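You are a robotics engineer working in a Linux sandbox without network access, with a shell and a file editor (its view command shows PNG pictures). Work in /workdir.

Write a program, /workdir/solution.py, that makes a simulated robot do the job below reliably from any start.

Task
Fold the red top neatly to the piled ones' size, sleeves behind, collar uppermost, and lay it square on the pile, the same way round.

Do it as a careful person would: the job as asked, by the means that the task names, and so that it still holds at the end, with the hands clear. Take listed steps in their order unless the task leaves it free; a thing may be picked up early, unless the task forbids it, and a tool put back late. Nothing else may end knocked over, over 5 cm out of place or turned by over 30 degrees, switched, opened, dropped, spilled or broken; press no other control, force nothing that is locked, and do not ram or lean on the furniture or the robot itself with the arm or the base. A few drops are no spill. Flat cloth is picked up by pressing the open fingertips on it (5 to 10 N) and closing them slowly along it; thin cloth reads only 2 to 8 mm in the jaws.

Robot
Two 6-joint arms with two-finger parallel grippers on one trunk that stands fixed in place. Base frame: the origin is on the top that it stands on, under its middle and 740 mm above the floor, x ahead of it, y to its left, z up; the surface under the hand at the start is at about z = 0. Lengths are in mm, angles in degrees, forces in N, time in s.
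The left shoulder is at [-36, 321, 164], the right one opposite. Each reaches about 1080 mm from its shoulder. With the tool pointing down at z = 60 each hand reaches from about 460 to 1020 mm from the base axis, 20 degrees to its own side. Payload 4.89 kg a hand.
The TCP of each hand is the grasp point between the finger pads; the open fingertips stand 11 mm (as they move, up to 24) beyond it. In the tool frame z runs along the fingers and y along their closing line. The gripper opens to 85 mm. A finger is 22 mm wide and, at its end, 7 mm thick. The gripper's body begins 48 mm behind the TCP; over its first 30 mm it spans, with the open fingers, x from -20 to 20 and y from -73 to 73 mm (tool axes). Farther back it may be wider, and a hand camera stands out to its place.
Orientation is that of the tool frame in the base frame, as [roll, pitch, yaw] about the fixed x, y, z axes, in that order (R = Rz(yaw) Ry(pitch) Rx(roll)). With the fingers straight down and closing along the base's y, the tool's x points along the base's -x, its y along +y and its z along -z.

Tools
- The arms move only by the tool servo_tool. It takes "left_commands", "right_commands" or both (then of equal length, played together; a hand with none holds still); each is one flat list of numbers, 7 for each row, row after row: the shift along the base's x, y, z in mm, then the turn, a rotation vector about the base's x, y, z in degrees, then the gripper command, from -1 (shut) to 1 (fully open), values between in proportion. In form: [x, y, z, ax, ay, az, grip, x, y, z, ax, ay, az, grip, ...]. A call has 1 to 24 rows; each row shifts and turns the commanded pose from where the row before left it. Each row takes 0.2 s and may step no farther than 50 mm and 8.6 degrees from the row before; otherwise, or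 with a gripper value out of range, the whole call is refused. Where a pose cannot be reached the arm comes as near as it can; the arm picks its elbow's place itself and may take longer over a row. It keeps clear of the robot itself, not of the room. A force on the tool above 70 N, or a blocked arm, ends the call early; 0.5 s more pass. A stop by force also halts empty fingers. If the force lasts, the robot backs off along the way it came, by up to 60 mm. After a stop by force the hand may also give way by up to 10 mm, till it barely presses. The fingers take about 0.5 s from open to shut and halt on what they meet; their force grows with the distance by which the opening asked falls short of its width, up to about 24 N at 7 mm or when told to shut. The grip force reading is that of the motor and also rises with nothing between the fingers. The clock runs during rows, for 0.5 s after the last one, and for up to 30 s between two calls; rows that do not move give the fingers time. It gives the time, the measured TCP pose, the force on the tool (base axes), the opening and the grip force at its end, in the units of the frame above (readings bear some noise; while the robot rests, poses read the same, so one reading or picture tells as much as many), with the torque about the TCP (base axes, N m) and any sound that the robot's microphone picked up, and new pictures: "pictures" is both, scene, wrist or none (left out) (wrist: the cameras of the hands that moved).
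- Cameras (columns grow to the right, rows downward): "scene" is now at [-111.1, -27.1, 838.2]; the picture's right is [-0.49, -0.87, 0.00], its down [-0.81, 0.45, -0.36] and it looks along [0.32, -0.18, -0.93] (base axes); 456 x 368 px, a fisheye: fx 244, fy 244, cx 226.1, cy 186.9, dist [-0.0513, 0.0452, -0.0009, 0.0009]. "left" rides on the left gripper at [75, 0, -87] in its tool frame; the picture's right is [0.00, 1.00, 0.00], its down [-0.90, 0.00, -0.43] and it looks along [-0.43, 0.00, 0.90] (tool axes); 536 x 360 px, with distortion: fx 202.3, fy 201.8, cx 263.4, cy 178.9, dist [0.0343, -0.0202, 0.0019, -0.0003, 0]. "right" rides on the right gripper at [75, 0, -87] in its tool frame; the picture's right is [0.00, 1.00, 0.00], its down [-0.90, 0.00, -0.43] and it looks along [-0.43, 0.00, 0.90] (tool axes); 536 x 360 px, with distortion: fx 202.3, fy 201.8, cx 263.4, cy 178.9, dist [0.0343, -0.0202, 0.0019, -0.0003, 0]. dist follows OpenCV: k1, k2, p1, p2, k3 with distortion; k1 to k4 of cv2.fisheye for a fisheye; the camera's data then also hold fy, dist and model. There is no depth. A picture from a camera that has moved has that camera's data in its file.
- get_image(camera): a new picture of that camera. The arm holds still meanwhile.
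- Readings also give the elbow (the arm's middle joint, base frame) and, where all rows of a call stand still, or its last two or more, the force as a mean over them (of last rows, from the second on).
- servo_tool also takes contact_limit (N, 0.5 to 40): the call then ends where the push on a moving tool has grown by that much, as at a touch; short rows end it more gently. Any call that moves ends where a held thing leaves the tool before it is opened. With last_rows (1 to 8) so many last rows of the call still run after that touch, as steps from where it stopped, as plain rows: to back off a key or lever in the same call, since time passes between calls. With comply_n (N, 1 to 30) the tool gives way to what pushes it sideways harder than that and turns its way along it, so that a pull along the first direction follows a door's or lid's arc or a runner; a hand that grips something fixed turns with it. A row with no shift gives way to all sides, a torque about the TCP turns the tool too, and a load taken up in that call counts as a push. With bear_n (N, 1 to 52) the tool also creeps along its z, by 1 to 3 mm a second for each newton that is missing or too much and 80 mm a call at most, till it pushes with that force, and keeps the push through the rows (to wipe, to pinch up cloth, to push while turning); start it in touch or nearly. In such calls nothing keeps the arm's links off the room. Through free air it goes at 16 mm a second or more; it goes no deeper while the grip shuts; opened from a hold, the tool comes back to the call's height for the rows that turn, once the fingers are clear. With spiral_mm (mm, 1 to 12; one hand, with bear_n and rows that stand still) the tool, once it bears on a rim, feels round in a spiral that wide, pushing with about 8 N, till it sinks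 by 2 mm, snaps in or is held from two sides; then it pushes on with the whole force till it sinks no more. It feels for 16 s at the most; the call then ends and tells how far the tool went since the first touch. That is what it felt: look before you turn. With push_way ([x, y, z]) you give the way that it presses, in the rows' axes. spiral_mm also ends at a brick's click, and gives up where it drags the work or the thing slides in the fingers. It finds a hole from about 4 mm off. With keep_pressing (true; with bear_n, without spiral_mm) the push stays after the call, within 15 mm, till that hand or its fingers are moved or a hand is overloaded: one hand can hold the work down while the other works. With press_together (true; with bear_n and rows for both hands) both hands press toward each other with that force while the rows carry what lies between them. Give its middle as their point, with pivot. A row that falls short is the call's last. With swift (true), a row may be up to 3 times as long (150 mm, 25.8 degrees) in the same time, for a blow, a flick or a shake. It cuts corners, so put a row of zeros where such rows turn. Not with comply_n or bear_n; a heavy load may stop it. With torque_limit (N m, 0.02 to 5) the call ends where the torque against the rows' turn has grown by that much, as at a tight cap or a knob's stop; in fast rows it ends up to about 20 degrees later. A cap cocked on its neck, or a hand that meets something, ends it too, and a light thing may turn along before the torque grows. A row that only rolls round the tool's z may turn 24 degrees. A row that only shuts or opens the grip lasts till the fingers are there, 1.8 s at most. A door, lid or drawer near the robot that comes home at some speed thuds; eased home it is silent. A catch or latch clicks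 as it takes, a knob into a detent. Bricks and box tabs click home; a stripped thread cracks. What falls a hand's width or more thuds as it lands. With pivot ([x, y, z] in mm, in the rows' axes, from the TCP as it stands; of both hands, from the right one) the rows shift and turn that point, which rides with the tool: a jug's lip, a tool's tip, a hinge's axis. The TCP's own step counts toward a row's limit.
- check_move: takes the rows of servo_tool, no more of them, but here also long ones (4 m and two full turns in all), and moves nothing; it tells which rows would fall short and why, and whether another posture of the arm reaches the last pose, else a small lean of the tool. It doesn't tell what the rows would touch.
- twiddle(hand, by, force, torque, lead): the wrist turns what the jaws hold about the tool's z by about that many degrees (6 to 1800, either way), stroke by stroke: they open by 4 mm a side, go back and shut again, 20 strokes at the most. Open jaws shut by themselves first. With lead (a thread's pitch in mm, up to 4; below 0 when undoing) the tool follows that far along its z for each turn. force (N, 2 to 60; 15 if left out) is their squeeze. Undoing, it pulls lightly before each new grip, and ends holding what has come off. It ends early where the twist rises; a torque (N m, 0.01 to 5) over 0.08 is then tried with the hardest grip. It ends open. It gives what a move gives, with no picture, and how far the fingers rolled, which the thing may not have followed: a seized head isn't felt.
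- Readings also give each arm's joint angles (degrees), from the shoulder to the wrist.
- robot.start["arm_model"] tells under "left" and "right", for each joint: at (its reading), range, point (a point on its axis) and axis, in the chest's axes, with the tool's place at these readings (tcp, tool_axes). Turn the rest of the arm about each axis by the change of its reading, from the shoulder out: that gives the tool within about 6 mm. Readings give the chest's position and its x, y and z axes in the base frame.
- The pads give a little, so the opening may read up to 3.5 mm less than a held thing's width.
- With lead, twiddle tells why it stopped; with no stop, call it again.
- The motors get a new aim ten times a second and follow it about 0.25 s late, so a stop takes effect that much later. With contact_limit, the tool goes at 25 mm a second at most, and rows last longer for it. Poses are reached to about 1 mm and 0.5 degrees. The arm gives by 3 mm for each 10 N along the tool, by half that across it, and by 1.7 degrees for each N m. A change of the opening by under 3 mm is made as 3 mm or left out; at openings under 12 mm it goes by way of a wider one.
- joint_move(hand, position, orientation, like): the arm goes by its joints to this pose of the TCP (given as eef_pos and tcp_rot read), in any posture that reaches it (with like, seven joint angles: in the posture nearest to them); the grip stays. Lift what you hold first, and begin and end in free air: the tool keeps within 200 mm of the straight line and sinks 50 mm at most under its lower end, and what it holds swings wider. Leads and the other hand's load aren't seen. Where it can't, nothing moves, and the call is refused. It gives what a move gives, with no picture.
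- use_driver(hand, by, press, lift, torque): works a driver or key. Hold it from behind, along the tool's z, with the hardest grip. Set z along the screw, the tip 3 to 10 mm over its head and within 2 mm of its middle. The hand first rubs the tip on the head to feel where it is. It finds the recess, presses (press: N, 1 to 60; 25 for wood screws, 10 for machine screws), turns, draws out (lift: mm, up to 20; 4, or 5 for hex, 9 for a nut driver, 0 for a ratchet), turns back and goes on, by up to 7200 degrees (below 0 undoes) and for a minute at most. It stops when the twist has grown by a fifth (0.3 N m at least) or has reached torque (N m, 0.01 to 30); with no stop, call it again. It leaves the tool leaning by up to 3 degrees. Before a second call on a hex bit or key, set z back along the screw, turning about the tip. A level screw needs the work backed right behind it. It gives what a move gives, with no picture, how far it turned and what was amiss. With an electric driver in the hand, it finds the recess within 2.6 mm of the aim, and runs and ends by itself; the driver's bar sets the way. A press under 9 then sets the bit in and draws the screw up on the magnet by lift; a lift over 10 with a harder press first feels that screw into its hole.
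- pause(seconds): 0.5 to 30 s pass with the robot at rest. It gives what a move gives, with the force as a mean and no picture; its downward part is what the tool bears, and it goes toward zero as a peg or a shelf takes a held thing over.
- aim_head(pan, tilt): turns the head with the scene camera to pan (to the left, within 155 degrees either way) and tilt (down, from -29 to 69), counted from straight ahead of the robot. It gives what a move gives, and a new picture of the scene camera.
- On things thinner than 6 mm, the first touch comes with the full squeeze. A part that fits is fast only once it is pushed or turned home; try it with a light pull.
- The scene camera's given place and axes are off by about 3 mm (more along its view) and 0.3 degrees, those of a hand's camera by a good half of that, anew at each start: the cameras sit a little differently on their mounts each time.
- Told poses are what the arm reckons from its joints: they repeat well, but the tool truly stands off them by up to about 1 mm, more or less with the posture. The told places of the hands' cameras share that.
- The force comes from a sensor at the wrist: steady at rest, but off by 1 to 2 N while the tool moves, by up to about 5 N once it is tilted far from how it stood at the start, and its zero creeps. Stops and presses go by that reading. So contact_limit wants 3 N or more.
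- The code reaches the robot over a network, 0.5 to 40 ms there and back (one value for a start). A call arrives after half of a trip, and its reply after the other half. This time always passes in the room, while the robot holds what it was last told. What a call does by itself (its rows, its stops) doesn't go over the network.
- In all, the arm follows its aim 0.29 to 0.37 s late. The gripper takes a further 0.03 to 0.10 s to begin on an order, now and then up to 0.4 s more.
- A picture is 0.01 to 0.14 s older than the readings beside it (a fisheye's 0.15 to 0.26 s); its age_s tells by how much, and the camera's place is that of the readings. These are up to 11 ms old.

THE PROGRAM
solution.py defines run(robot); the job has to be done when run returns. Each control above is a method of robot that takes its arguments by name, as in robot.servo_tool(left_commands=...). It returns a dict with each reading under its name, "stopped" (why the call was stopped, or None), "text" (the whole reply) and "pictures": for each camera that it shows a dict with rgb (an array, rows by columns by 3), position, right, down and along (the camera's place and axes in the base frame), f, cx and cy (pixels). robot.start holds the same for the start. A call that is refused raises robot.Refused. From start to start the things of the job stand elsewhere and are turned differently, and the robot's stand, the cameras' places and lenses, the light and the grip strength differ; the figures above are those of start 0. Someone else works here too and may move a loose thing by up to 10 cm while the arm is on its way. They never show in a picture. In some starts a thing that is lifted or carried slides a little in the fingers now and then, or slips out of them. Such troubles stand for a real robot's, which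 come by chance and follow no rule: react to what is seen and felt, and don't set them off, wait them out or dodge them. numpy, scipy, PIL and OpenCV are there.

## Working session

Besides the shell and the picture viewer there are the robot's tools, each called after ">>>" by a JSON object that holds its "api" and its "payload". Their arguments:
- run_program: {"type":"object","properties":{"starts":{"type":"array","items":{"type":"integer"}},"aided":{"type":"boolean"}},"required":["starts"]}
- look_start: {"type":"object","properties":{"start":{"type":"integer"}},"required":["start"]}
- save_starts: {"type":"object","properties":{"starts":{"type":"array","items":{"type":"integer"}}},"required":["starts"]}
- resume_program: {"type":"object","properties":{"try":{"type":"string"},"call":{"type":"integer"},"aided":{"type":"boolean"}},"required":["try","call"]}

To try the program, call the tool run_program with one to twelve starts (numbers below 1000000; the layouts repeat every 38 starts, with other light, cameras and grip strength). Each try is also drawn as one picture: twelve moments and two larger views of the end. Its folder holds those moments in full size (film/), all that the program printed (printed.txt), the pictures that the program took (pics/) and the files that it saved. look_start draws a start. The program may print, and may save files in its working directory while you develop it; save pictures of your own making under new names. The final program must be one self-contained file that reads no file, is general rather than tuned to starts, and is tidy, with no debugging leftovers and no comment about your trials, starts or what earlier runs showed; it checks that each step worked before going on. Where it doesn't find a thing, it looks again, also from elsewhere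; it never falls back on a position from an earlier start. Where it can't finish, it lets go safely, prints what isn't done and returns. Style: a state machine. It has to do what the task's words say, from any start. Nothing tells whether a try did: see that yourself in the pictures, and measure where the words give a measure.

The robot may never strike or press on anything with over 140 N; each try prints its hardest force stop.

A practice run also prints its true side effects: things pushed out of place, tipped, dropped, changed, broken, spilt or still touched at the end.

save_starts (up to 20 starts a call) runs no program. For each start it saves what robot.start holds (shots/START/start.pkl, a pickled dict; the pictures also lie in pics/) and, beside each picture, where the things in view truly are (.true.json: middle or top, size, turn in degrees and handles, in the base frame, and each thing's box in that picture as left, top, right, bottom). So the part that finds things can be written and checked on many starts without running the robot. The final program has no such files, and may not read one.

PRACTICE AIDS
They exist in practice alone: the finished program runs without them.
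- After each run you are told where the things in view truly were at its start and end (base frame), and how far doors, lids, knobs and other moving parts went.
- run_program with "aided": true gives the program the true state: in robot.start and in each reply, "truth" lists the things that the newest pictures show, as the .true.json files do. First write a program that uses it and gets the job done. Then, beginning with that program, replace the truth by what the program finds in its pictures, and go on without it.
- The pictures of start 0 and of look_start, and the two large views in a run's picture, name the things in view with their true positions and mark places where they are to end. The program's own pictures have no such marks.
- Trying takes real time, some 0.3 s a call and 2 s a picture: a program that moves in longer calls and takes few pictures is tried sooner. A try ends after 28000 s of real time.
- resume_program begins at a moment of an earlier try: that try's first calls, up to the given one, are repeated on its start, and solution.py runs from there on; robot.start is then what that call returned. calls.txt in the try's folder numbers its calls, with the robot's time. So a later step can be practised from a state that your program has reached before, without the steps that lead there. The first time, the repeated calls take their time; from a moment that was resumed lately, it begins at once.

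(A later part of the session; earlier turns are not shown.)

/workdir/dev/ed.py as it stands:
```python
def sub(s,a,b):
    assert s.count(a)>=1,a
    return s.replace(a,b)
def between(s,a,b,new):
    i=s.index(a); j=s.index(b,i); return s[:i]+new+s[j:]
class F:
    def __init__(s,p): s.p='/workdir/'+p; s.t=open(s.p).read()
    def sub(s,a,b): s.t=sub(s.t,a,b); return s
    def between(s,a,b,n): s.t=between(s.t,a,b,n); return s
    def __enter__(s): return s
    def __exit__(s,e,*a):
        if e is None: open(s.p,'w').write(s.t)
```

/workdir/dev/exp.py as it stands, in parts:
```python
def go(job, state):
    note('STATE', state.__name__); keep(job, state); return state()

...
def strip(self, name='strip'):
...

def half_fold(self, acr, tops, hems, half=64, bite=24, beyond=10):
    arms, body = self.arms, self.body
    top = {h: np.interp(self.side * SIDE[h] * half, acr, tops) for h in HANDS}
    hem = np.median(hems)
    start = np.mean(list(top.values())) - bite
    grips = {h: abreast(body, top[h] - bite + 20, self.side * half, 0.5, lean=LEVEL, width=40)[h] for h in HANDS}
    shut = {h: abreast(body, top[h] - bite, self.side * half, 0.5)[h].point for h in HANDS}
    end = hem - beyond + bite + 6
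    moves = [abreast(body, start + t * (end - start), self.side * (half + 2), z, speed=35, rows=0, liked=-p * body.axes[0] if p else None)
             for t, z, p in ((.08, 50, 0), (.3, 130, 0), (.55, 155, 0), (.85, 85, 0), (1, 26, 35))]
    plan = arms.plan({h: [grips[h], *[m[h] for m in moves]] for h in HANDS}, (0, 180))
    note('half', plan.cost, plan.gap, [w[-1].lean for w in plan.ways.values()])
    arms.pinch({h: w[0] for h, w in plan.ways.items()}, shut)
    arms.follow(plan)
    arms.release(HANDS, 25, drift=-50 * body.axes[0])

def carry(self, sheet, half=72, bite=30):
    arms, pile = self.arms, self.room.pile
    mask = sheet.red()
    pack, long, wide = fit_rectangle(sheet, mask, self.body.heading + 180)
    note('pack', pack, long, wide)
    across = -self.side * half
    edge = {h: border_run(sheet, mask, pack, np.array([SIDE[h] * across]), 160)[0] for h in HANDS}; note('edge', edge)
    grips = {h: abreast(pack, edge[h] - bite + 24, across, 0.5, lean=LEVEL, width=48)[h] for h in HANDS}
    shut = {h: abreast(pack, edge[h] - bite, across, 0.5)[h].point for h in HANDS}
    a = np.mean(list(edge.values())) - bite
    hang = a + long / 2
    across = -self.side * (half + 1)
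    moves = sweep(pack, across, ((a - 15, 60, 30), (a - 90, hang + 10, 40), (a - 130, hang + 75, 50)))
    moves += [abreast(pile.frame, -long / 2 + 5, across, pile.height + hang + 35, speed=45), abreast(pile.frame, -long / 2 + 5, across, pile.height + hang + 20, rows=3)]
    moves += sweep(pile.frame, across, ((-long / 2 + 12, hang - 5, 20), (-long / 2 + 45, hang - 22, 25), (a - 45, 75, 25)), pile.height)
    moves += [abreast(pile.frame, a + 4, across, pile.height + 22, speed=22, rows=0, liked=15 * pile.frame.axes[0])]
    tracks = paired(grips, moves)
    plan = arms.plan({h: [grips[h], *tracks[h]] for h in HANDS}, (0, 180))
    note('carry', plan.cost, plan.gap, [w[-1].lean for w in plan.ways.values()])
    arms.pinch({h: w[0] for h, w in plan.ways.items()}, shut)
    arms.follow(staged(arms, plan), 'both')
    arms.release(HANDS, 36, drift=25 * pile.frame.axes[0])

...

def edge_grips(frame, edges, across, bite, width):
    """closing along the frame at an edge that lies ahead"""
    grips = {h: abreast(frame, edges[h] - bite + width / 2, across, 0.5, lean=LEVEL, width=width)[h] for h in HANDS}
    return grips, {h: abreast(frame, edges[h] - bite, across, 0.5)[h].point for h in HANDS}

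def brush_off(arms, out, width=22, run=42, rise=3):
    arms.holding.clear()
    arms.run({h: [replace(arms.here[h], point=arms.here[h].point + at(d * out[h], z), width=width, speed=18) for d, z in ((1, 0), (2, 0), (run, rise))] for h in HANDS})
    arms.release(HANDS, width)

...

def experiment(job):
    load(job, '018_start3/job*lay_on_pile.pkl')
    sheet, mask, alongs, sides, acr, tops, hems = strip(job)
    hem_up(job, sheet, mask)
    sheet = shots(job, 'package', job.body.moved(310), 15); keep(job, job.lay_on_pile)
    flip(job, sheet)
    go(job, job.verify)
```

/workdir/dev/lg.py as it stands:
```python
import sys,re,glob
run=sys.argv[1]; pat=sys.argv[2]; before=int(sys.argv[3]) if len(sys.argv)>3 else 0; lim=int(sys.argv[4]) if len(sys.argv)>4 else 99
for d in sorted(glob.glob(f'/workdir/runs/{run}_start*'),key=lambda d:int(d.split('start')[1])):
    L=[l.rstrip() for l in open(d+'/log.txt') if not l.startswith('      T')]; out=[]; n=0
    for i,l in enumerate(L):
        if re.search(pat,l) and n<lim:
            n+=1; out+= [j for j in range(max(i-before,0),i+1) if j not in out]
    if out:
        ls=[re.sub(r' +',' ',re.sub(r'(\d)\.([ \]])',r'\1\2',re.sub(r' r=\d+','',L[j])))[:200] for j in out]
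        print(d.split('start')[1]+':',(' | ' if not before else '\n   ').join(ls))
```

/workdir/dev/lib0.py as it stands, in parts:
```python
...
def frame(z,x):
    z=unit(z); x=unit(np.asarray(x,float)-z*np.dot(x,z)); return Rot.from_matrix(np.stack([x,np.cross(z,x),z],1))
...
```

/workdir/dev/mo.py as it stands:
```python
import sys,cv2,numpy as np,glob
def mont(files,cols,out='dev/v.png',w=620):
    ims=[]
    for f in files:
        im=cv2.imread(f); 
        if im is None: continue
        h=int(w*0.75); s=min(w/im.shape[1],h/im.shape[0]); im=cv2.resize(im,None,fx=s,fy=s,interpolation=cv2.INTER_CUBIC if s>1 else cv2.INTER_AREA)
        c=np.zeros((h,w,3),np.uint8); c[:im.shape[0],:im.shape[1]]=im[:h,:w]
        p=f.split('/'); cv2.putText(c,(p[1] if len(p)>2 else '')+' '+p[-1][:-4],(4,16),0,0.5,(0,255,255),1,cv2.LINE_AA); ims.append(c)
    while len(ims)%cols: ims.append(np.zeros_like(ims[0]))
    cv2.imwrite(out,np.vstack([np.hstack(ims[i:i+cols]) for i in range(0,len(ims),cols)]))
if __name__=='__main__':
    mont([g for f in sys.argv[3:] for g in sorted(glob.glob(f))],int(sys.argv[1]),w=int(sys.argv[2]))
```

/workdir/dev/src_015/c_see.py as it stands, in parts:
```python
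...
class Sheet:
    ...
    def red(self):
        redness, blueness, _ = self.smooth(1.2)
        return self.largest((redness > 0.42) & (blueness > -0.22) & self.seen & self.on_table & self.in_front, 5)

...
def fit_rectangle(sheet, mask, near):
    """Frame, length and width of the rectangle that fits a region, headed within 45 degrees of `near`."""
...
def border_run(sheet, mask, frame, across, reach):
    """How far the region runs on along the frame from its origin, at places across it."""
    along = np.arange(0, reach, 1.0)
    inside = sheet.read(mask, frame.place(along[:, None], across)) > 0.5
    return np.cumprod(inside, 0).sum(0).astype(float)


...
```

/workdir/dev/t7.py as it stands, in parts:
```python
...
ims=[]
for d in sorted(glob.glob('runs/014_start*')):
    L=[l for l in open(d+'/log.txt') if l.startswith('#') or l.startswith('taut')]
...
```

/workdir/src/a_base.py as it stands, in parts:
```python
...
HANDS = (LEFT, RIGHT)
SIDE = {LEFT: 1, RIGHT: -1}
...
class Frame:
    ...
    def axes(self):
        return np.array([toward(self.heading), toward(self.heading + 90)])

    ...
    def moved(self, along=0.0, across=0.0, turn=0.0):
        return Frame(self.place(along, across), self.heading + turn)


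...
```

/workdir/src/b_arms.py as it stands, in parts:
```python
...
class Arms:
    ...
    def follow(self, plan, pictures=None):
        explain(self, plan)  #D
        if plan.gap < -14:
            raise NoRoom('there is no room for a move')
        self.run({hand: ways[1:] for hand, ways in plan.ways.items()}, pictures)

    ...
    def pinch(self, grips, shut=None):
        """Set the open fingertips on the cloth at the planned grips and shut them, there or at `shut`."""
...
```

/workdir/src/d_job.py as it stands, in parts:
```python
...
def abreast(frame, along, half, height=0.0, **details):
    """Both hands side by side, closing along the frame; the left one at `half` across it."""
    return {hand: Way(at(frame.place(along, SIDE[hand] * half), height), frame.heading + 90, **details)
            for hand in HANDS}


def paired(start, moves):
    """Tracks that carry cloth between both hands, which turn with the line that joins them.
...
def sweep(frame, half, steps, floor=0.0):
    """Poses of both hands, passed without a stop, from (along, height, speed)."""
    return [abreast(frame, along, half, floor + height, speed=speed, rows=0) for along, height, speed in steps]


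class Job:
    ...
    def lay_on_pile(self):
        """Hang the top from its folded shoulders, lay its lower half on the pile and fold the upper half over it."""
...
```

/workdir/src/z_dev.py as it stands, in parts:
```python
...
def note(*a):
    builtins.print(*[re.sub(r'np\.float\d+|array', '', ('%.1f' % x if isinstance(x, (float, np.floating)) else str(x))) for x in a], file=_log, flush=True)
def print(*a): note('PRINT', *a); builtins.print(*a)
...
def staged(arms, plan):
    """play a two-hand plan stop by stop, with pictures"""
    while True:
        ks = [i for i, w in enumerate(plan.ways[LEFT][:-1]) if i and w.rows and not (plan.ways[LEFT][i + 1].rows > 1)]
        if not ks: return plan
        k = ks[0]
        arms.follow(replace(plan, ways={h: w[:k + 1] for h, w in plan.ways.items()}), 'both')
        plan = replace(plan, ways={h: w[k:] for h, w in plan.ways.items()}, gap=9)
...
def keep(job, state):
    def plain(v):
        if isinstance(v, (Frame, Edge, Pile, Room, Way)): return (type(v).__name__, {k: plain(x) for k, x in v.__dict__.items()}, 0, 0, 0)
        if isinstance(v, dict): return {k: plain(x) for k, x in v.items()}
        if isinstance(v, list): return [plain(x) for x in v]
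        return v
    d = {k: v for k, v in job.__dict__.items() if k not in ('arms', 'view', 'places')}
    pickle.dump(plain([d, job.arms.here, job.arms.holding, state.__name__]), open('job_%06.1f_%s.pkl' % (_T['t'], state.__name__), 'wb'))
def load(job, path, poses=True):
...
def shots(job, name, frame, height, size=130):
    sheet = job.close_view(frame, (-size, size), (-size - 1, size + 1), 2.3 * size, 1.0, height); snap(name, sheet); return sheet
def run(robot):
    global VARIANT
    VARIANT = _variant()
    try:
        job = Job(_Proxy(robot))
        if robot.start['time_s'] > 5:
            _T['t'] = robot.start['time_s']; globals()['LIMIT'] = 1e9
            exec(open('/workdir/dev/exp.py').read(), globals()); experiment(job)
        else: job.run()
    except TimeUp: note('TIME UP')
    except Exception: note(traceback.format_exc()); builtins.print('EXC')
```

View /workdir/dev/v.png

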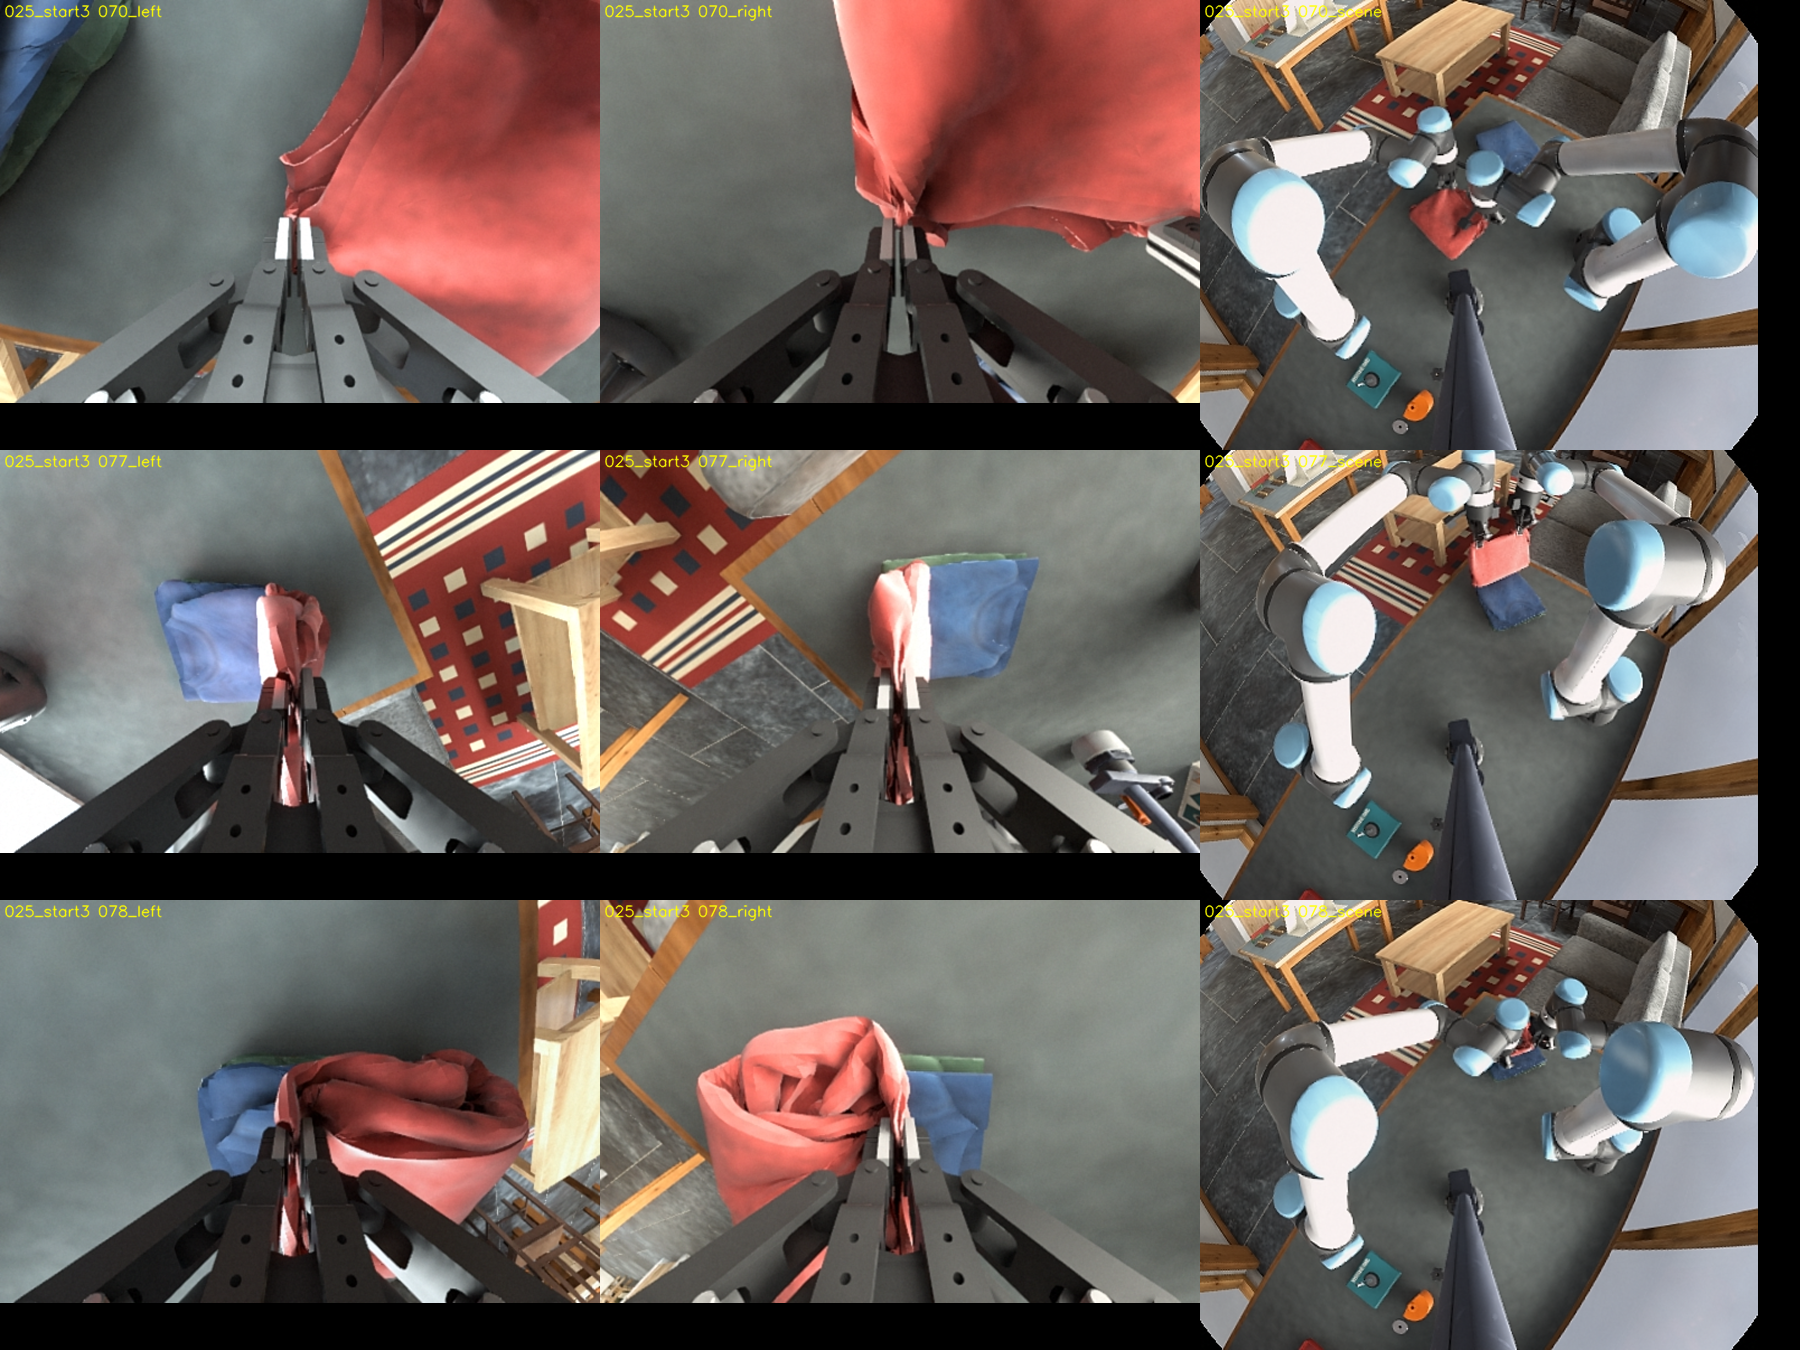

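```bash
cd /workdir && python3 - <<'E'
import cv2,numpy as np
a=cv2.imread('runs/025_start3/s03_final.png')[70:340,40:360]; a=cv2.resize(a,None,fx=2.6,fy=2.6,interpolation=cv2.INTER_CUBIC)
b=cv2.imread('runs/025_start3/film.png'); print(b.shape)
h=b.shape[0]; c=b[int(h*.6):]; c=cv2.resize(c,(1300,int(1300*c.shape[0]/c.shape[1])))
im=np.zeros((a.shape[0]+c.shape[0],1300,3),np.uint8); im[:a.shape[0],:a.shape[1]]=a; im[a.shape[0]:]=c
cv2.imwrite('dev/v.png',im)
E
```

```text
(1000, 1280, 3)
```

View /workdir/dev/v.png

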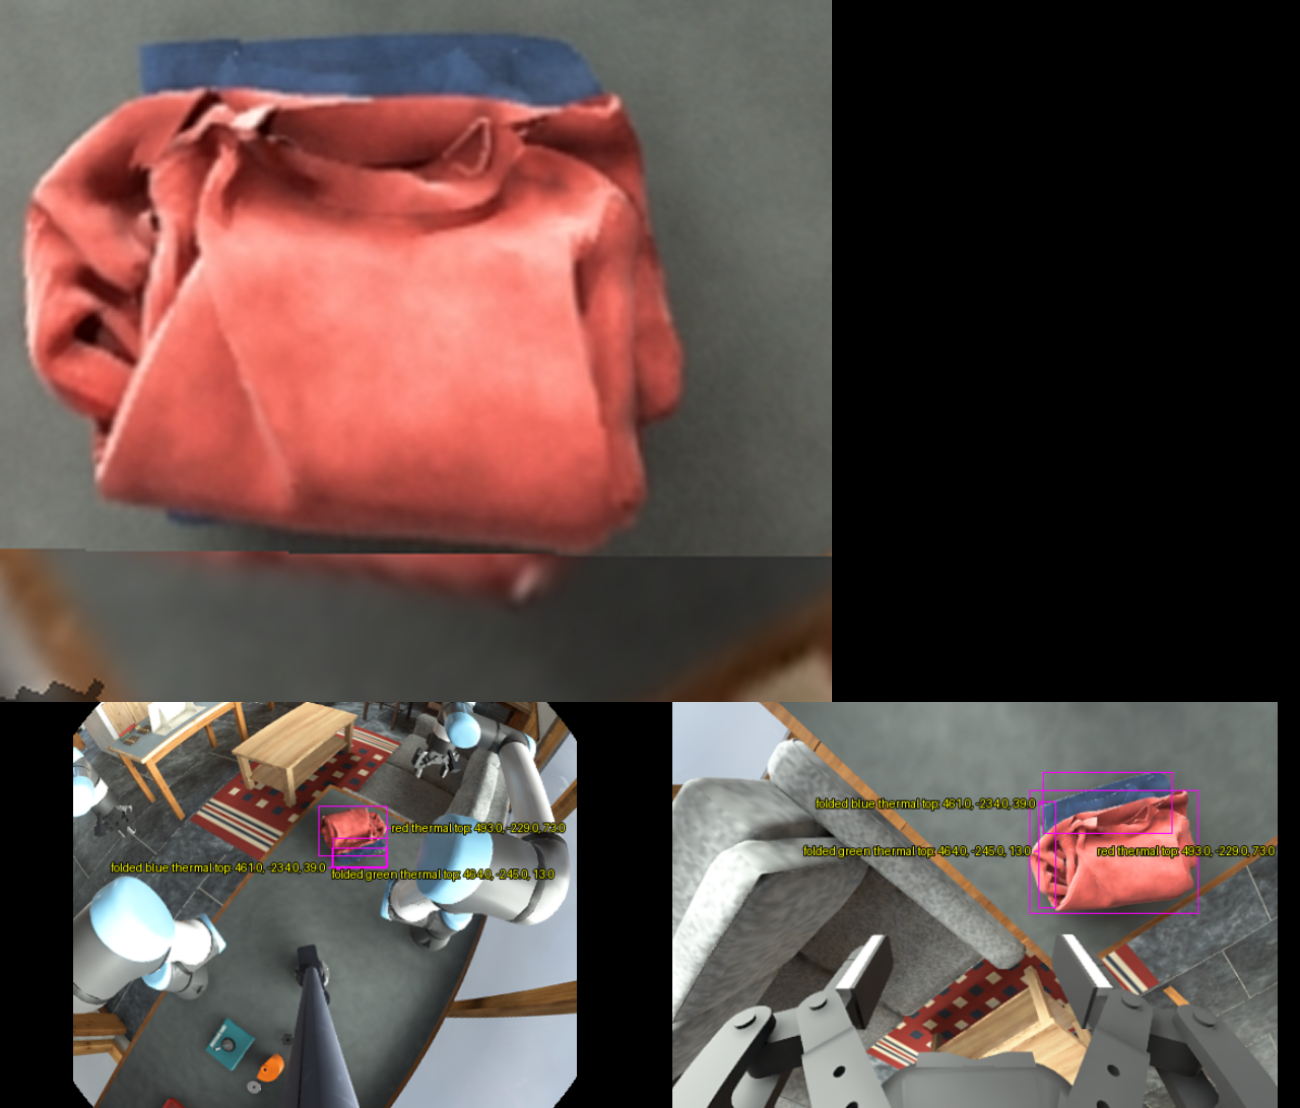

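```bash
cd /workdir && rm -f dev/v.png; python3 - <<'E'
import glob,cv2,numpy as np
ims=[]
for d in sorted(glob.glob('runs/015_start*'))+sorted(glob.glob('runs/014_start*')):
    fs=sorted(glob.glob(d+'/s*_hem.png'))
    for f in fs:
        im=cv2.imread(f)
        if im.shape[0]>370:
            im=im[10:370,35:275].copy(); cv2.putText(im,d[5:],(2,12),0,.4,(0,255,255)); ims.append(im)
print(len(ims)); ims=ims[:14]
while len(ims)%7: ims.append(ims[0]*0)
cv2.imwrite('dev/v.png',np.vstack([np.hstack(ims[i:i+7]) for i in range(0,len(ims),7)]))
E
```

```text
8
```

View /workdir/dev/v.png

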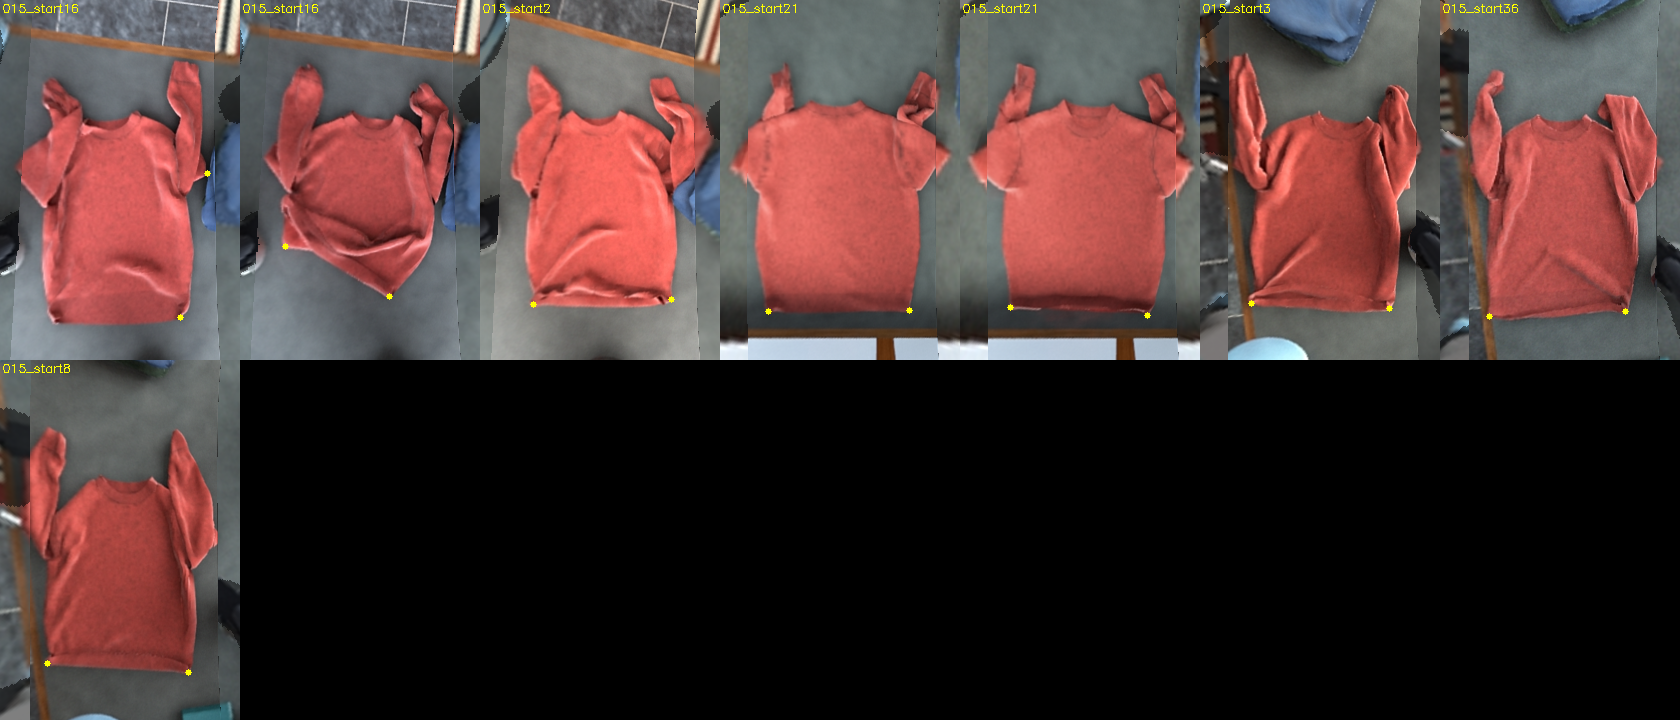

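```bash
cd /workdir && cat runs/022_start3/log.txt | cut -c1-200 | head -20; python3 - <<'E'
import sys; sys.path.insert(0,'dev')
from ed import *
with F('dev/exp.py') as f:
    f.between('def carry(','def edge_grips','''def carry(self, sheet, half=62, bite=40, width=60):
    arms, pile = self.arms, self.room.pile
    mask = sheet.red()
    pack, long, wide = fit_rectangle(sheet, mask, self.body.heading)
    across = self.side * half
    edge = {h: border_run(sheet, mask, pack, np.array([SIDE[h] * across]), 160)[0] for h in HANDS}; note('pack', pack, long, wide, 'edge', edge)
    grips, shut = edge_grips(pack, edge, across, bite, width)
    a = np.mean(list(edge.values())) - bite
    hang = 160
    across = self.side * (half + 2)
    goal = pile.frame.moved(turn=180)
    end = 97 - bite + 6
    moves = sweep(pack, across, ((a - 5, 60, 30), (a - 50, hang - 10, 35), (a - 40, hang + 85, 40)))
    moves += [abreast(goal, -135, across, pile.height + hang + 35, speed=40), abreast(goal, -135, across, pile.height + hang - 15, speed=25, rows=3)]
    moves += sweep(goal, across, ((-65, hang - 25, 22), (0, hang - 58, 22), (end - 25, 58, 22)), pile.height)
    moves += [abreast(goal, end, across, pile.height + 16, speed=22, rows=0, liked=40 * goal.axes[0])]
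    tracks = paired(grips, moves)
    plan = arms.plan({h: [grips[h], *tracks[h]] for h in HANDS}, (0, 180))
    note('carry', plan.cost, plan.gap, [w[-1].lean for w in plan.ways.values()])
    arms.pinch({h: w[0] for h, w in plan.ways.items()}, shut)
    arms.follow(staged(arms, plan), 'both')
    brush_off(arms, dict.fromkeys(HANDS, goal.axes[0]), 32, 40, 12)

''')
    f.t=f.t[:f.t.index('def experiment')]+'''def experiment(job):
    load(job, '018_start3/job*lay_on_pile.pkl', False)
    sheet = shots(job, 'package', job.body.moved(100), 20); keep(job, job.lay_on_pile)
    carry(job, sheet)
    go(job, job.verify)
'''
E
```

```text
#1 servo4 t=122.2 r=14 [139. 293. 126.] w25.0 f[ 1. -1. -0.] [145.  86. 152.] w25.0 f[-0.  3. -1.]
      T [ 96. 165.   8.] [166. 203.   5.] [135. 133.  24.] [181. 199.  17.] neck [ 99. 218.  19.] 0.2
#2 servo8 t=125.6 r=22 [449. 470. 354.] w25.0 f[-1. -1. -1.] [213.  99. 211.] w85.0 f[-0.  1. -1.]
      T [ 96. 165.   8.] [166. 203.   5.] [135. 133.  24.] [181. 199.  17.] neck [ 99. 218.  19.] 0.2
pack Frame(origin=([147., 162.]), heading=(126.16493968561733)) 179.5 195.5
edge {'left': (93.0), 'right': (99.0)}
carry 454.1 -12.2 [([-8.,  0.]), ([-11.,   6.])]
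  plan 217 -27 -26.9 body-shoulder left 9 10 [154. 274.  24.] [40. 30.] [ -25.  -13.  153.   90.   98. -173.]
  plan 273 -34 -33.7 wrist/upper right 17 18 [ 34. 194.  24.] [-4. -3.] [ 81.  27. 104. 135.  86.  45.]
Traceback (most recent call last):
  File "solution.py", line 1606, in run
    exec(open('/workdir/dev/exp.py').read(), globals()); experiment(job)
                                                         ~~~~~~~~~~^^^^^
  File "<string>", line 123, in experiment
  File "<string>", line 115, in carry
  File "solution.py", line 643, in pinch
    self.travel({**idle, **{hand: way.raised(24) for hand, way in grips.items()}})
    ~~~~~~~~~~~^^^^^^^^^^^^^^^^^^^^^^^^^^^^^^^^^^^^^^^^^^^^^^^^^^^^^^^^^^^^^^^^^^^
  File "solution.py", line 618, in travel
    self.follow(self.route({hand: goals[hand]}), pictures)
```

>>> {"api": "resume_program", "payload": {"try": "018_start3", "call": 48, "aided": true}}

```text
start 3: the program ran to its end; ended at 123 s after 1 calls; force stops 0; side effects: none; picture: runs/026_start3/film.png
truly, at the start (base frame, mm): red thermal top middle [220.0, -11.0, 27.0], its own corners (two of the hem, then the upper outer ends) [[277.0, -89.0, 2.0], [126.0, 83.0, 4.0], [205.0, 39.0, 1.0], [237.0, -17.0, 1.0]], the middle of its top edge [130.0, -13.0, 2.0], 16% lying open; folded blue thermal top middle [461.0, -234.0, 39.0], turned 108.0 degrees; folded green thermal top middle [464.0, -245.0, 13.0], turned 106.0 degrees
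truly, at the end (base frame, mm): red thermal top middle [162.0, 156.0, 18.0], its own corners (two of the hem, then the upper outer ends) [[96.0, 165.0, 8.0], [166.0, 203.0, 5.0], [135.0, 133.0, 24.0], [181.0, 199.0, 17.0]], the middle of its top edge [99.0, 218.0, 19.0], 21% lying open; brush stand middle [-177.0, 304.0, 66.0], turned 135.0 degrees; star knob middle [-184.0, 113.0, 12.0], turned 135.0 degrees; dust guard middle [-263.0, 175.0, 46.0], turned 135.0 degrees; clamp disc middle [-325.0, 255.0, 6.0], turned 135.0 degrees
EXC
```

```bash
cd /workdir && cat runs/026_start3/log.txt | cut -c1-200 | tail -12
```

```text
    arms.travel({RIGHT: goal, LEFT: arms.rest(LEFT)}, 'both')
    ~~~~~~~~~~~^^^^^^^^^^^^^^^^^^^^^^^^^^^^^^^^^^^^^^^^^^^^^^
  File "solution.py", line 618, in travel
    self.follow(self.route({hand: goals[hand]}), pictures)
    ~~~~~~~~~~~^^^^^^^^^^^^^^^^^^^^^^^^^^^^^^^^^^^^^^^^^^^
  File "solution.py", line 568, in follow
    self.run({hand: ways[1:] for hand, ways in plan.ways.items()}, pictures)
    ~~~~~~~~^^^^^^^^^^^^^^^^^^^^^^^^^^^^^^^^^^^^^^^^^^^^^^^^^^^^^^^^^^^^^^^^
  File "solution.py", line 562, in run
    raise Setback(f'a move was stopped: {stopped}')
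<run_path>.Setback: a move was stopped: the arm fell short
```

```bash
cd /workdir && head -5 runs/026_start3/log.txt | cut -c1-250; grep -v '^      T' runs/018_start3/log.txt | tail -22 | cut -c1-220
```

```text
  plan 322 -18 -17.7 fingers/shoulder right 1 17 [ 27. 233. 115.] [ 30. -52.] [ 63.  27. 126. 197. 137.  49.]
  plan 427 -8 -11.2 shoulder/fingers left 0 9 [137. 305.  96.] [  4. -32.] [  41.  -30.  144.   89.   69. -102.]
#1 servo12 t=123.2 r=20 [182. 322. 178.] w25.0 f[-1. -1.  1.] [ 34. 215. 122.] w25.0 f[-0.  2. -1.] left hand out of reach, approached as far as the arm can: row 3 (row 3: the arm would meet the other arm; short by 11.0 mm and 5.0 degrees)
      T [ 96. 165.   8.] [166. 203.   5.] [135. 133.  24.] [181. 199.  17.] neck [ 99. 218.  19.] 0.2
ASTRAY left 353 [450. 470. 330.] [0. 0.]
#18 servo10 t=123.0 r=343 [166. 309. 166.] w25.0 f[ 0. -1.  1.] [ 34. 215. 123.] w25.0 f[-0.  2. -1.] left hand out of reach, approached as far as the arm can: row 2 (row 2: the arm would meet the other arm; short by 33.
ASTRAY left 376 [450. 470. 330.] [0. 0.]
Traceback (most recent call last):
  File "solution.py", line 1598, in run
    exec(open('/workdir/dev/exp.py').read(), globals()); experiment(job)
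                                                         ~~~~~~~~~~^^^^^
  File "<string>", line 107, in experiment
  File "solution.py", line 1590, in shots
    sheet = job.close_view(frame, (-size, size), (-size - 1, size + 1), 2.3 * size, 1.0, height); snap(name, sheet); return sheet
  File "solution.py", line 1111, in close_view
    arms.travel({RIGHT: goal, LEFT: arms.rest(LEFT)}, 'both')
    ~~~~~~~~~~~^^^^^^^^^^^^^^^^^^^^^^^^^^^^^^^^^^^^^^^^^^^^^^
  File "solution.py", line 610, in travel
    self.follow(self.route({hand: goals[hand]}), pictures)
    ~~~~~~~~~~~^^^^^^^^^^^^^^^^^^^^^^^^^^^^^^^^^^^^^^^^^^^
  File "solution.py", line 567, in follow
    self.run({hand: ways[1:] for hand, ways in plan.ways.items()}, pictures)
    ~~~~~~~~^^^^^^^^^^^^^^^^^^^^^^^^^^^^^^^^^^^^^^^^^^^^^^^^^^^^^^^^^^^^^^^^
  File "solution.py", line 561, in run
    raise Setback(f'a move was stopped: {stopped}')
<run_path>.Setback: a move was stopped: the arm fell short
```

```bash
cd /workdir && python3 - <<'E'
import sys; sys.path.insert(0,'dev')
from ed import *
with F('dev/exp.py') as f:
    f.between('def half_fold(','def carry(','''def half_fold(self, acr, tops, hems, half=66, bite=24, beyond=0, mid=0, drag=85):
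    arms, body = self.arms, self.body.moved(across=mid)
    top = {h: np.interp(mid + self.side * SIDE[h] * half, acr, tops) for h in HANDS}
    hem = np.median(hems) + drag
    start = np.mean(list(top.values())) - bite
    grips, shut = edge_grips(body, top, self.side * half, bite, 40)
    end = hem - beyond + (tops.max() - start) - 4
    far = start + drag - 8
    moves = sweep(body, self.side * (half + 2), ((start + 10, 14, 20), (far, 16, 30)))
    moves[-1] = {hand: replace(way, rows=1) for hand, way in moves[-1].items()}
    moves += [abreast(body, far + t * (end - far), self.side * (half + 2), z, speed=35, rows=0, liked=-p * body.axes[0] if p else None)
             for t, z, p in ((.08, 50, 0), (.3, 125, 0), (.55, 145, 0), (.85, 80, 0), (1, 24, 20))]
    plan = arms.plan({h: [grips[h], *[m[h] for m in moves]] for h in HANDS}, (0, 180))
    note('half', plan.cost, plan.gap, [w[-1].lean for w in plan.ways.values()])
    arms.pinch({h: w[0] for h, w in plan.ways.items()}, shut)
    arms.follow(plan)
    brush_off(arms, dict.fromkeys(HANDS, -body.axes[0]), 22, 28, 3)

''')
    f.t=f.t[:f.t.index('def experiment')]+'''def experiment(job):
    load(job, '018_start3/job*lay_on_pile.pkl')
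    sheet, mask, alongs, sides, acr, tops, hems = strip(job)
    half_fold(job, acr, tops, hems)
    sheet = shots(job, 'package', job.body.moved(190), 20); keep(job, job.lay_on_pile)
    carry(job, sheet)
    go(job, job.verify)
'''
E
```

```text
(no output)
```

>>> {"api": "resume_program", "payload": {"try": "018_start3", "call": 44, "aided": true}}

```text
start 3: the program ran to its end; ended at 152 s after 15 calls; force stops 0; side effects: none; picture: runs/027_start3/film.png
truly, at the start (base frame, mm): red thermal top middle [220.0, -11.0, 27.0], its own corners (two of the hem, then the upper outer ends) [[277.0, -89.0, 2.0], [126.0, 83.0, 4.0], [205.0, 39.0, 1.0], [237.0, -17.0, 1.0]], the middle of its top edge [130.0, -13.0, 2.0], 16% lying open; folded blue thermal top middle [461.0, -234.0, 39.0], turned 108.0 degrees; folded green thermal top middle [464.0, -245.0, 13.0], turned 106.0 degrees
truly, at the end (base frame, mm): red thermal top middle [458.0, -238.0, 64.0], its own corners (two of the hem, then the upper outer ends) [[344.0, -301.0, 34.0], [349.0, -245.0, 48.0], [485.0, -272.0, 72.0], [441.0, -205.0, 68.0]], the middle of its top edge [417.0, -272.0, 72.0], 24% lying open; folded blue thermal top middle [461.0, -234.0, 39.0], turned 108.0 degrees; folded green thermal top middle [464.0, -245.0, 13.0], turned 106.0 degrees
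```

```bash
cd /workdir && cat runs/027_start3/log.txt | cut -c1-200 | tail -40; rm -f dev/v.png; P=($(ls runs/027_start3/pics/*_left.png | sed 's/_left.png//')); python3 dev/mo.py 3 560 'runs/027_start3/s0[23]*.png' "${P[-3]}_scene.png" "${P[-3]}_left.png" "${P[-3]}_right.png" "${P[-2]}_right.png"
```

```text
#1 servo1 t=111.0 r=11 [450. 470. 354.] w21.4 f[-1. -0. -1.] [208.  74. 243.] w85.0 f[-0.  0. -0.]
      T [ 98. 167.  10.] [166. 202.   5.] [241. -35.  20.] [319.   4.  22.] neck [293. -84.   2.] 0.4
sides [[  0.  87.  92.  93.  95.  95.  93.  95.  99. 107. 111. 110. 108. 102. 101. 100.  96.  94.  96.  92.  75.   0.]
 [  0. 100. 106. 104. 107. 105. 103. 101. 101. 100.  97.  92.  88.  85.  80.  78.  77.  77.  83.  85.  15.   0.]]
tops [300. 300. 300. 408. 413. 402. 401. 399. 399. 401. 402. 404. 408. 415. 415. 410. 407. 402. 396. 382. 300.]
hems [ 20.   7.  11.  11.  14.  16.  17.  17.  17.  17.  19.  19.  19.  17.  17.  11.   6.   7.   8.  32. 100.]
half 5.5 16.3 [([4., 6.]), ([0., 0.])]
#2 servo9 t=114.3 r=21 [360. -42.  47.] w39.8 f[-0.  0. -0.] [ 252. -120.   48.] w40.2 f[0. 0. 0.]
      T [ 98. 167.  10.] [166. 202.   5.] [241. -35.  20.] [319.   4.  22.] neck [293. -84.   2.] 0.4
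#3 servo5 t=120.9 r=83 [350. -25.  26.] w2.3 f[-0. -1.  4.] [ 242. -102.   27.] w2.7 f[-1. -1.  6.]
      T [ 98. 167.  10.] [166. 202.   5.] [243. -37.  18.] [320.   3.  19.] neck [292. -80.   2.] 0.4
#4 servo17 t=125.0 r=119 [218. 189.  50.] w2.3 f[-0. -1. -1.] [102. 113.  48.] w2.7 f[ 0.  0. -0.]
      T [133. 119.   8.] [204. 153.   4.] [180.  56.  17.] [235. 138.  14.] neck [151. 143.  33.] 0.2
#5 servo4 t=126.5 r=131 [203. 212.  53.] w22.2 f[-1. -0. -2.] [ 87. 137.  50.] w21.8 f[-0. -0.  0.]
      T [133. 118.   8.] [204. 153.   5.] [181.  54.  19.] [235. 134.  16.] neck [154. 138.  30.] 0.2
#6 servo4 t=128.0 r=139 [203. 213. 123.] w22.2 f[-1. -1. -1.] [ 89. 134. 122.] w21.8 f[-1.  1. -0.]
      T [133. 118.   9.] [204. 153.   5.] [181.  54.  19.] [235. 134.  16.] neck [154. 138.  30.] 0.2
#7 servo8 t=130.5 r=146 [451. 470. 354.] w22.2 f[-1. -1. -1.] [193.  99. 230.] w85.0 f[-0. -0. -0.]
      T [133. 118.   9.] [204. 153.   5.] [181.  54.  19.] [235. 134.  16.] neck [154. 138.  30.] 0.2
pack Frame(origin=([191., 103.]), heading=(-56.497502533613094)) 194.5 192.9 edge {'left': (99.0), 'right': (92.0)}
carry 11.5 14.6 [([26.,  6.]), ([30.,  0.])]
#8 servo9 t=134.1 r=155 [293.  63.  44.] w60.5 f[-0. -1. -0.] [186.  -0.  42.] w60.1 f[ 0. -0.  0.]
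      T [133. 118.   9.] [204. 153.   5.] [181.  54.  16.] [234. 134.  15.] neck [154. 138.  30.] 0.2
#9 servo5 t=137.1 r=214 [280.  86.  34.] w9.8 f[ 0. -4. 24.] [172.  26.  32.] w8.2 f[ 3. -4. 22.]
      T [132. 123.   8.] [204. 157.   5.] [176.  66.  11.] [233. 138.  17.] neck [158. 139.  28.] 0.2
#10 servo22 t=142.1 r=296 [ 316. -211.  220.] w8.6 f[-0. -3. -1.] [ 353. -339.  220.] w7.4 f[-1.  3. -1.]
      T [ 323. -303.    2.] [ 328. -255.   18.] [ 326. -309.  147.] [ 301. -243.  129.] neck [ 297. -298.   92.] 0.1
#11 servo12 t=145.2 r=350 [ 516. -160.   89.] w8.6 f[-1. -3. -0.] [ 552. -286.   89.] w7.4 f[-1.  2. -0.]
      T [ 343. -301.   36.] [ 349. -245.   49.] [ 486. -271.   71.] [ 443. -204.   68.] neck [ 418. -273.   76.] 0.2
#12 servo5 t=146.9 r=368 [ 555. -149.  107.] w31.6 f[-1. -1. -3.] [ 591. -276.  108.] w31.6 f[ 0.  0. -0.]
      T [ 344. -301.   34.] [ 349. -245.   48.] [ 485. -272.   72.] [ 441. -205.   68.] neck [ 417. -272.   72.] 0.2
#13 servo4 t=148.5 r=372 [ 552. -150.  176.] w31.6 f[-0. -1. -2.] [ 588. -276.  177.] w31.6 f[ 0. -0. -1.]
      T [ 344. -301.   34.] [ 349. -245.   48.] [ 485. -272.   72.] [ 441. -205.   68.] neck [ 417. -272.   72.] 0.2
STATE verify
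#14 servo6 t=151.0 r=379 [450. 469. 352.] w31.6 f[-1. -1. -0.] [ 463. -240.  267.] w85.0 f[ 0. -0. -1.]
      T [ 344. -301.   34.] [ 349. -245.   48.] [ 485. -272.   72.] [ 441. -205.   68.] neck [ 417. -272.   72.] 0.2
FINAL [8. 2.] 2.8 214.7 202.3
#15 servo2 t=152.4 r=381 [450. 469. 352.] w31.6 f[-1. -0. -1.] [ 452. -470.  339.] w85.0 f[ 0.  1. -0.]
      T [ 344. -301.   34.] [ 349. -245.   48.] [ 485. -272.   72.] [ 441. -205.   68.] neck [ 417. -272.   72.] 0.2
```

View /workdir/dev/v.png

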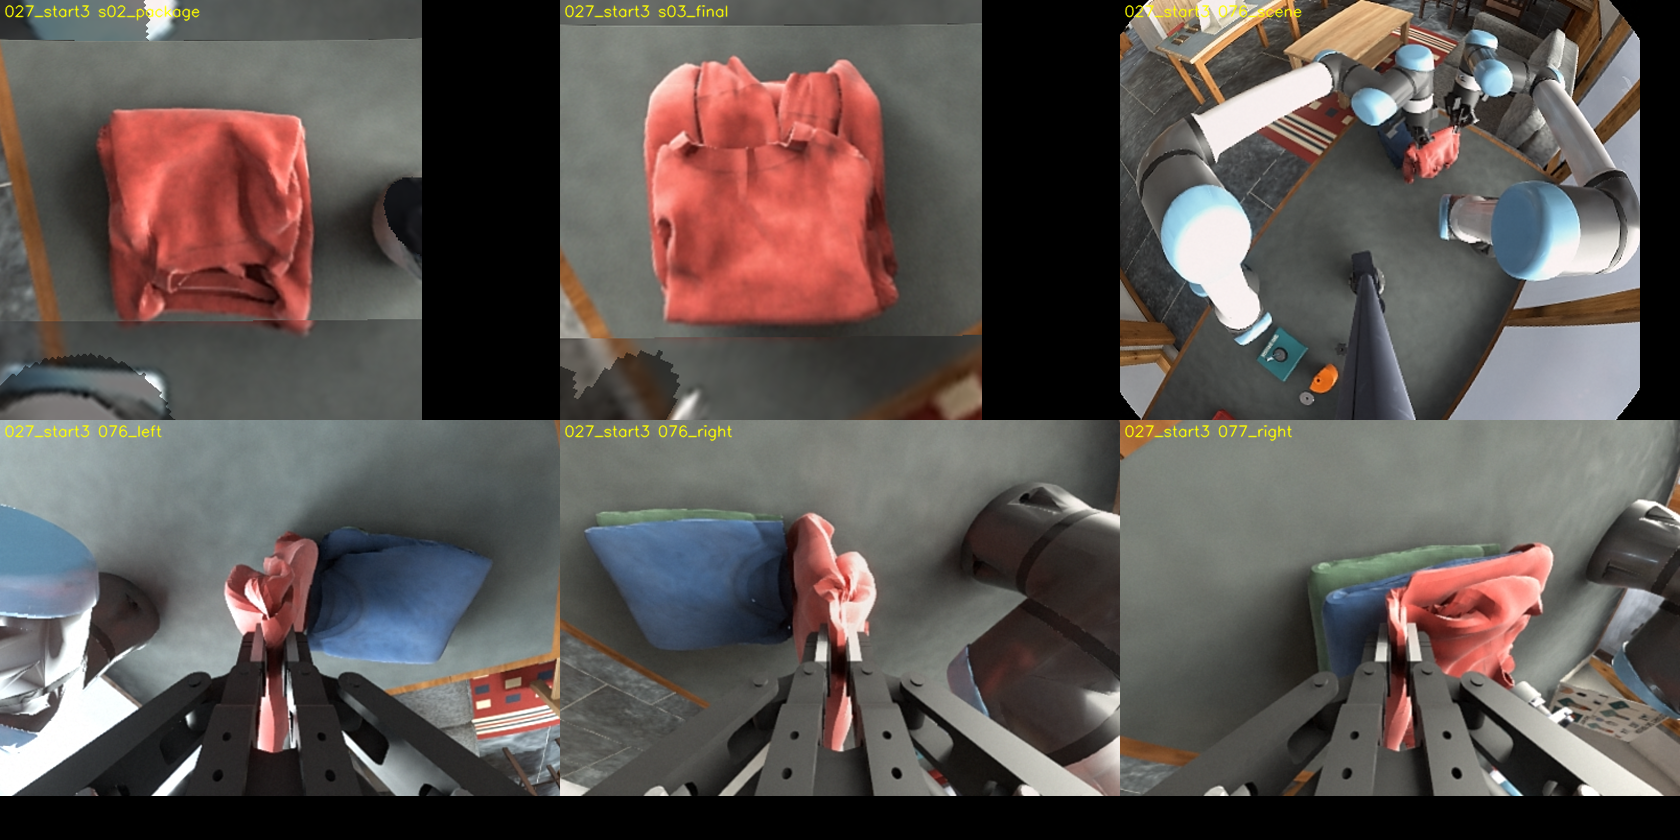

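```bash
cd /workdir; nproc; grep -v '^      T' runs/015_start13/log.txt | head -16 | cut -c1-330; ls runs/015_start13/pics | head -24 | grep png; python3 dev/lg.py 015 'spindle'; grep -v '^      T' runs/015_start16/log.txt | grep -n -i 'PRINT\|neck\|hem ' | cut -c1-200
```

```text
2
STATE survey
#1 servo3 t=2.4 r=2 [451. 471. 340.] w85.2 f[ 0. -0. -0.] [ 450. -469.  340.] w85.2 f[ 0.  0. -0.]
#2 aim_h0 t=3.6 r=5 [450. 471. 340.] w85.2 f[ 1. -0. -1.] [ 450. -469.  340.] w85.2 f[ 1.  0. -0.]
spindle [-103.  313.] {'left': 39.21744466049761, 'right': 150.0}
STATE clear_shoulder
#3 servo3 t=7.2 r=9 [349. 764. 340.] w85.2 f[0. 0. 0.] [ 450. -469.  340.] w85.2 f[0. 0. 0.]
  plan 213 -5 -5.3 wrist/upper right 14 16 [-113.  315.  155.] [39. -7.] [ 80.  33.  80. 113. 130. -91.]
#4 servo11 t=10.3 r=12 [349. 765. 340.] w85.2 f[-0. -0.  0.] [-100.  312.  179.] w46.3 f[-0.  1.  1.]
#5 servo4 t=11.8 r=16 [349. 764. 340.] w85.2 f[ 0. -0. -0.] [-100.  311.   62.] w25.7 f[-0.  0.  0.] stops so far: 1, the hardest at 70 N stopped in row 4 (right hand): the force on the tool passed its limit at 70 N (the readings are from after the stop); the commanded pose is now the measured one
ASTRAY right 7 [-113.  315.   30.] [39. -7.]
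PRINT clear_shoulder: a move was stopped: stopped in row 4 (right hand): the force on the tool passed its limit at 70 N (the readings are from after the stop); the commanded pose is now the measured one
STATE recover
#6 servo1 t=12.7 r=17 [349. 764. 340.] w85.2 f[ 0. -0. -0.] [-102.  312.   60.] w49.7 f[-0. -0.  0.]
STATE survey
#7 servo10 t=16.6 r=20 [449. 470. 340.] w85.2 f[ 1. -1. -0.] [ 450. -470.  351.] w49.7 f[ 0.  0. -0.]
#8 aim_h0 t=17.7 r=23 [449. 470. 340.] w85.2 f[ 0. -0. -0.] [ 450. -470.  351.] w49.7 f[ 0.  0. -1.]
000_left.png
000_right.png
000_scene.png
002_scene.png
006_right.png
006_scene.png
009_scene.png
013_right.png
013_scene.png
016_scene.png
017_left.png
017_right.png
1: spindle [-73 273] {'left': 24.637594773888253, 'right': 150.0} | spindle [-93 249] {'left': 150.0, 'right': 150.0}
2: spindle [-101 305] {'left': 36.96233196773215, 'right': 150.0} | spindle [-126 286] {'left': 150.0, 'right': 150.0}
3: spindle [-176 304] {'left': 150.0, 'right': 150.0}
8: spindle [-69 269] {'left': 23.00741852008469, 'right': 150.0} | spindle [-87 243] {'left': 150.0, 'right': 150.0}
10: spindle [-107 235] {'left': 150.0, 'right': 150.0}
13: spindle [-103 313] {'left': 39.21744466049761, 'right': 150.0} | spindle [-103 320] {'left': 40.909525177762816, 'right': 150.0} | spindle [-132 308] {'left': 150.0, 'right': 150.0}
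14: spindle [-138 276] {'left': 150.0, 'right': 150.0}
16: spindle [-101 303] {'left': 36.493789816354166, 'right': 150.0} | spindle [-128 282] {'left': 150.0, 'right': 150.0}
21: spindle None {'left': 150.0, 'right': 150.0}
26: spindle [-105 305] {'left': 37.62468127338508, 'right': 150.0} | spindle [-130 286] {'left': 150.0, 'right': 150.0}
29: spindle [-103 229] {'left': 150.0, 'right': 150.0}
36: spindle [-102 232] {'left': 150.0, 'right': 150.0}
43:place hem [340.  20.] 180.0 2
62:hem (([314.,  18.]), 183, 257, (5.3))
72:hem (([ 316., -229.]), 132, 293, (3.7))
73:neck [92.  8.] 143.3 misfit 14.8 reach 325.7
74:PRINT read_face: the top does not lie flat
119:hem (([323.,  17.]), 180, 278, (0.9))
128:hem (([ 132., -152.]), 27, 232, (8.5))
129:neck [396.  48.] 38.0 misfit 12.3 reach 331.2
130:PRINT read_face: the top does not lie flat
153:PRINT hand_over: a pinch caught no cloth
```

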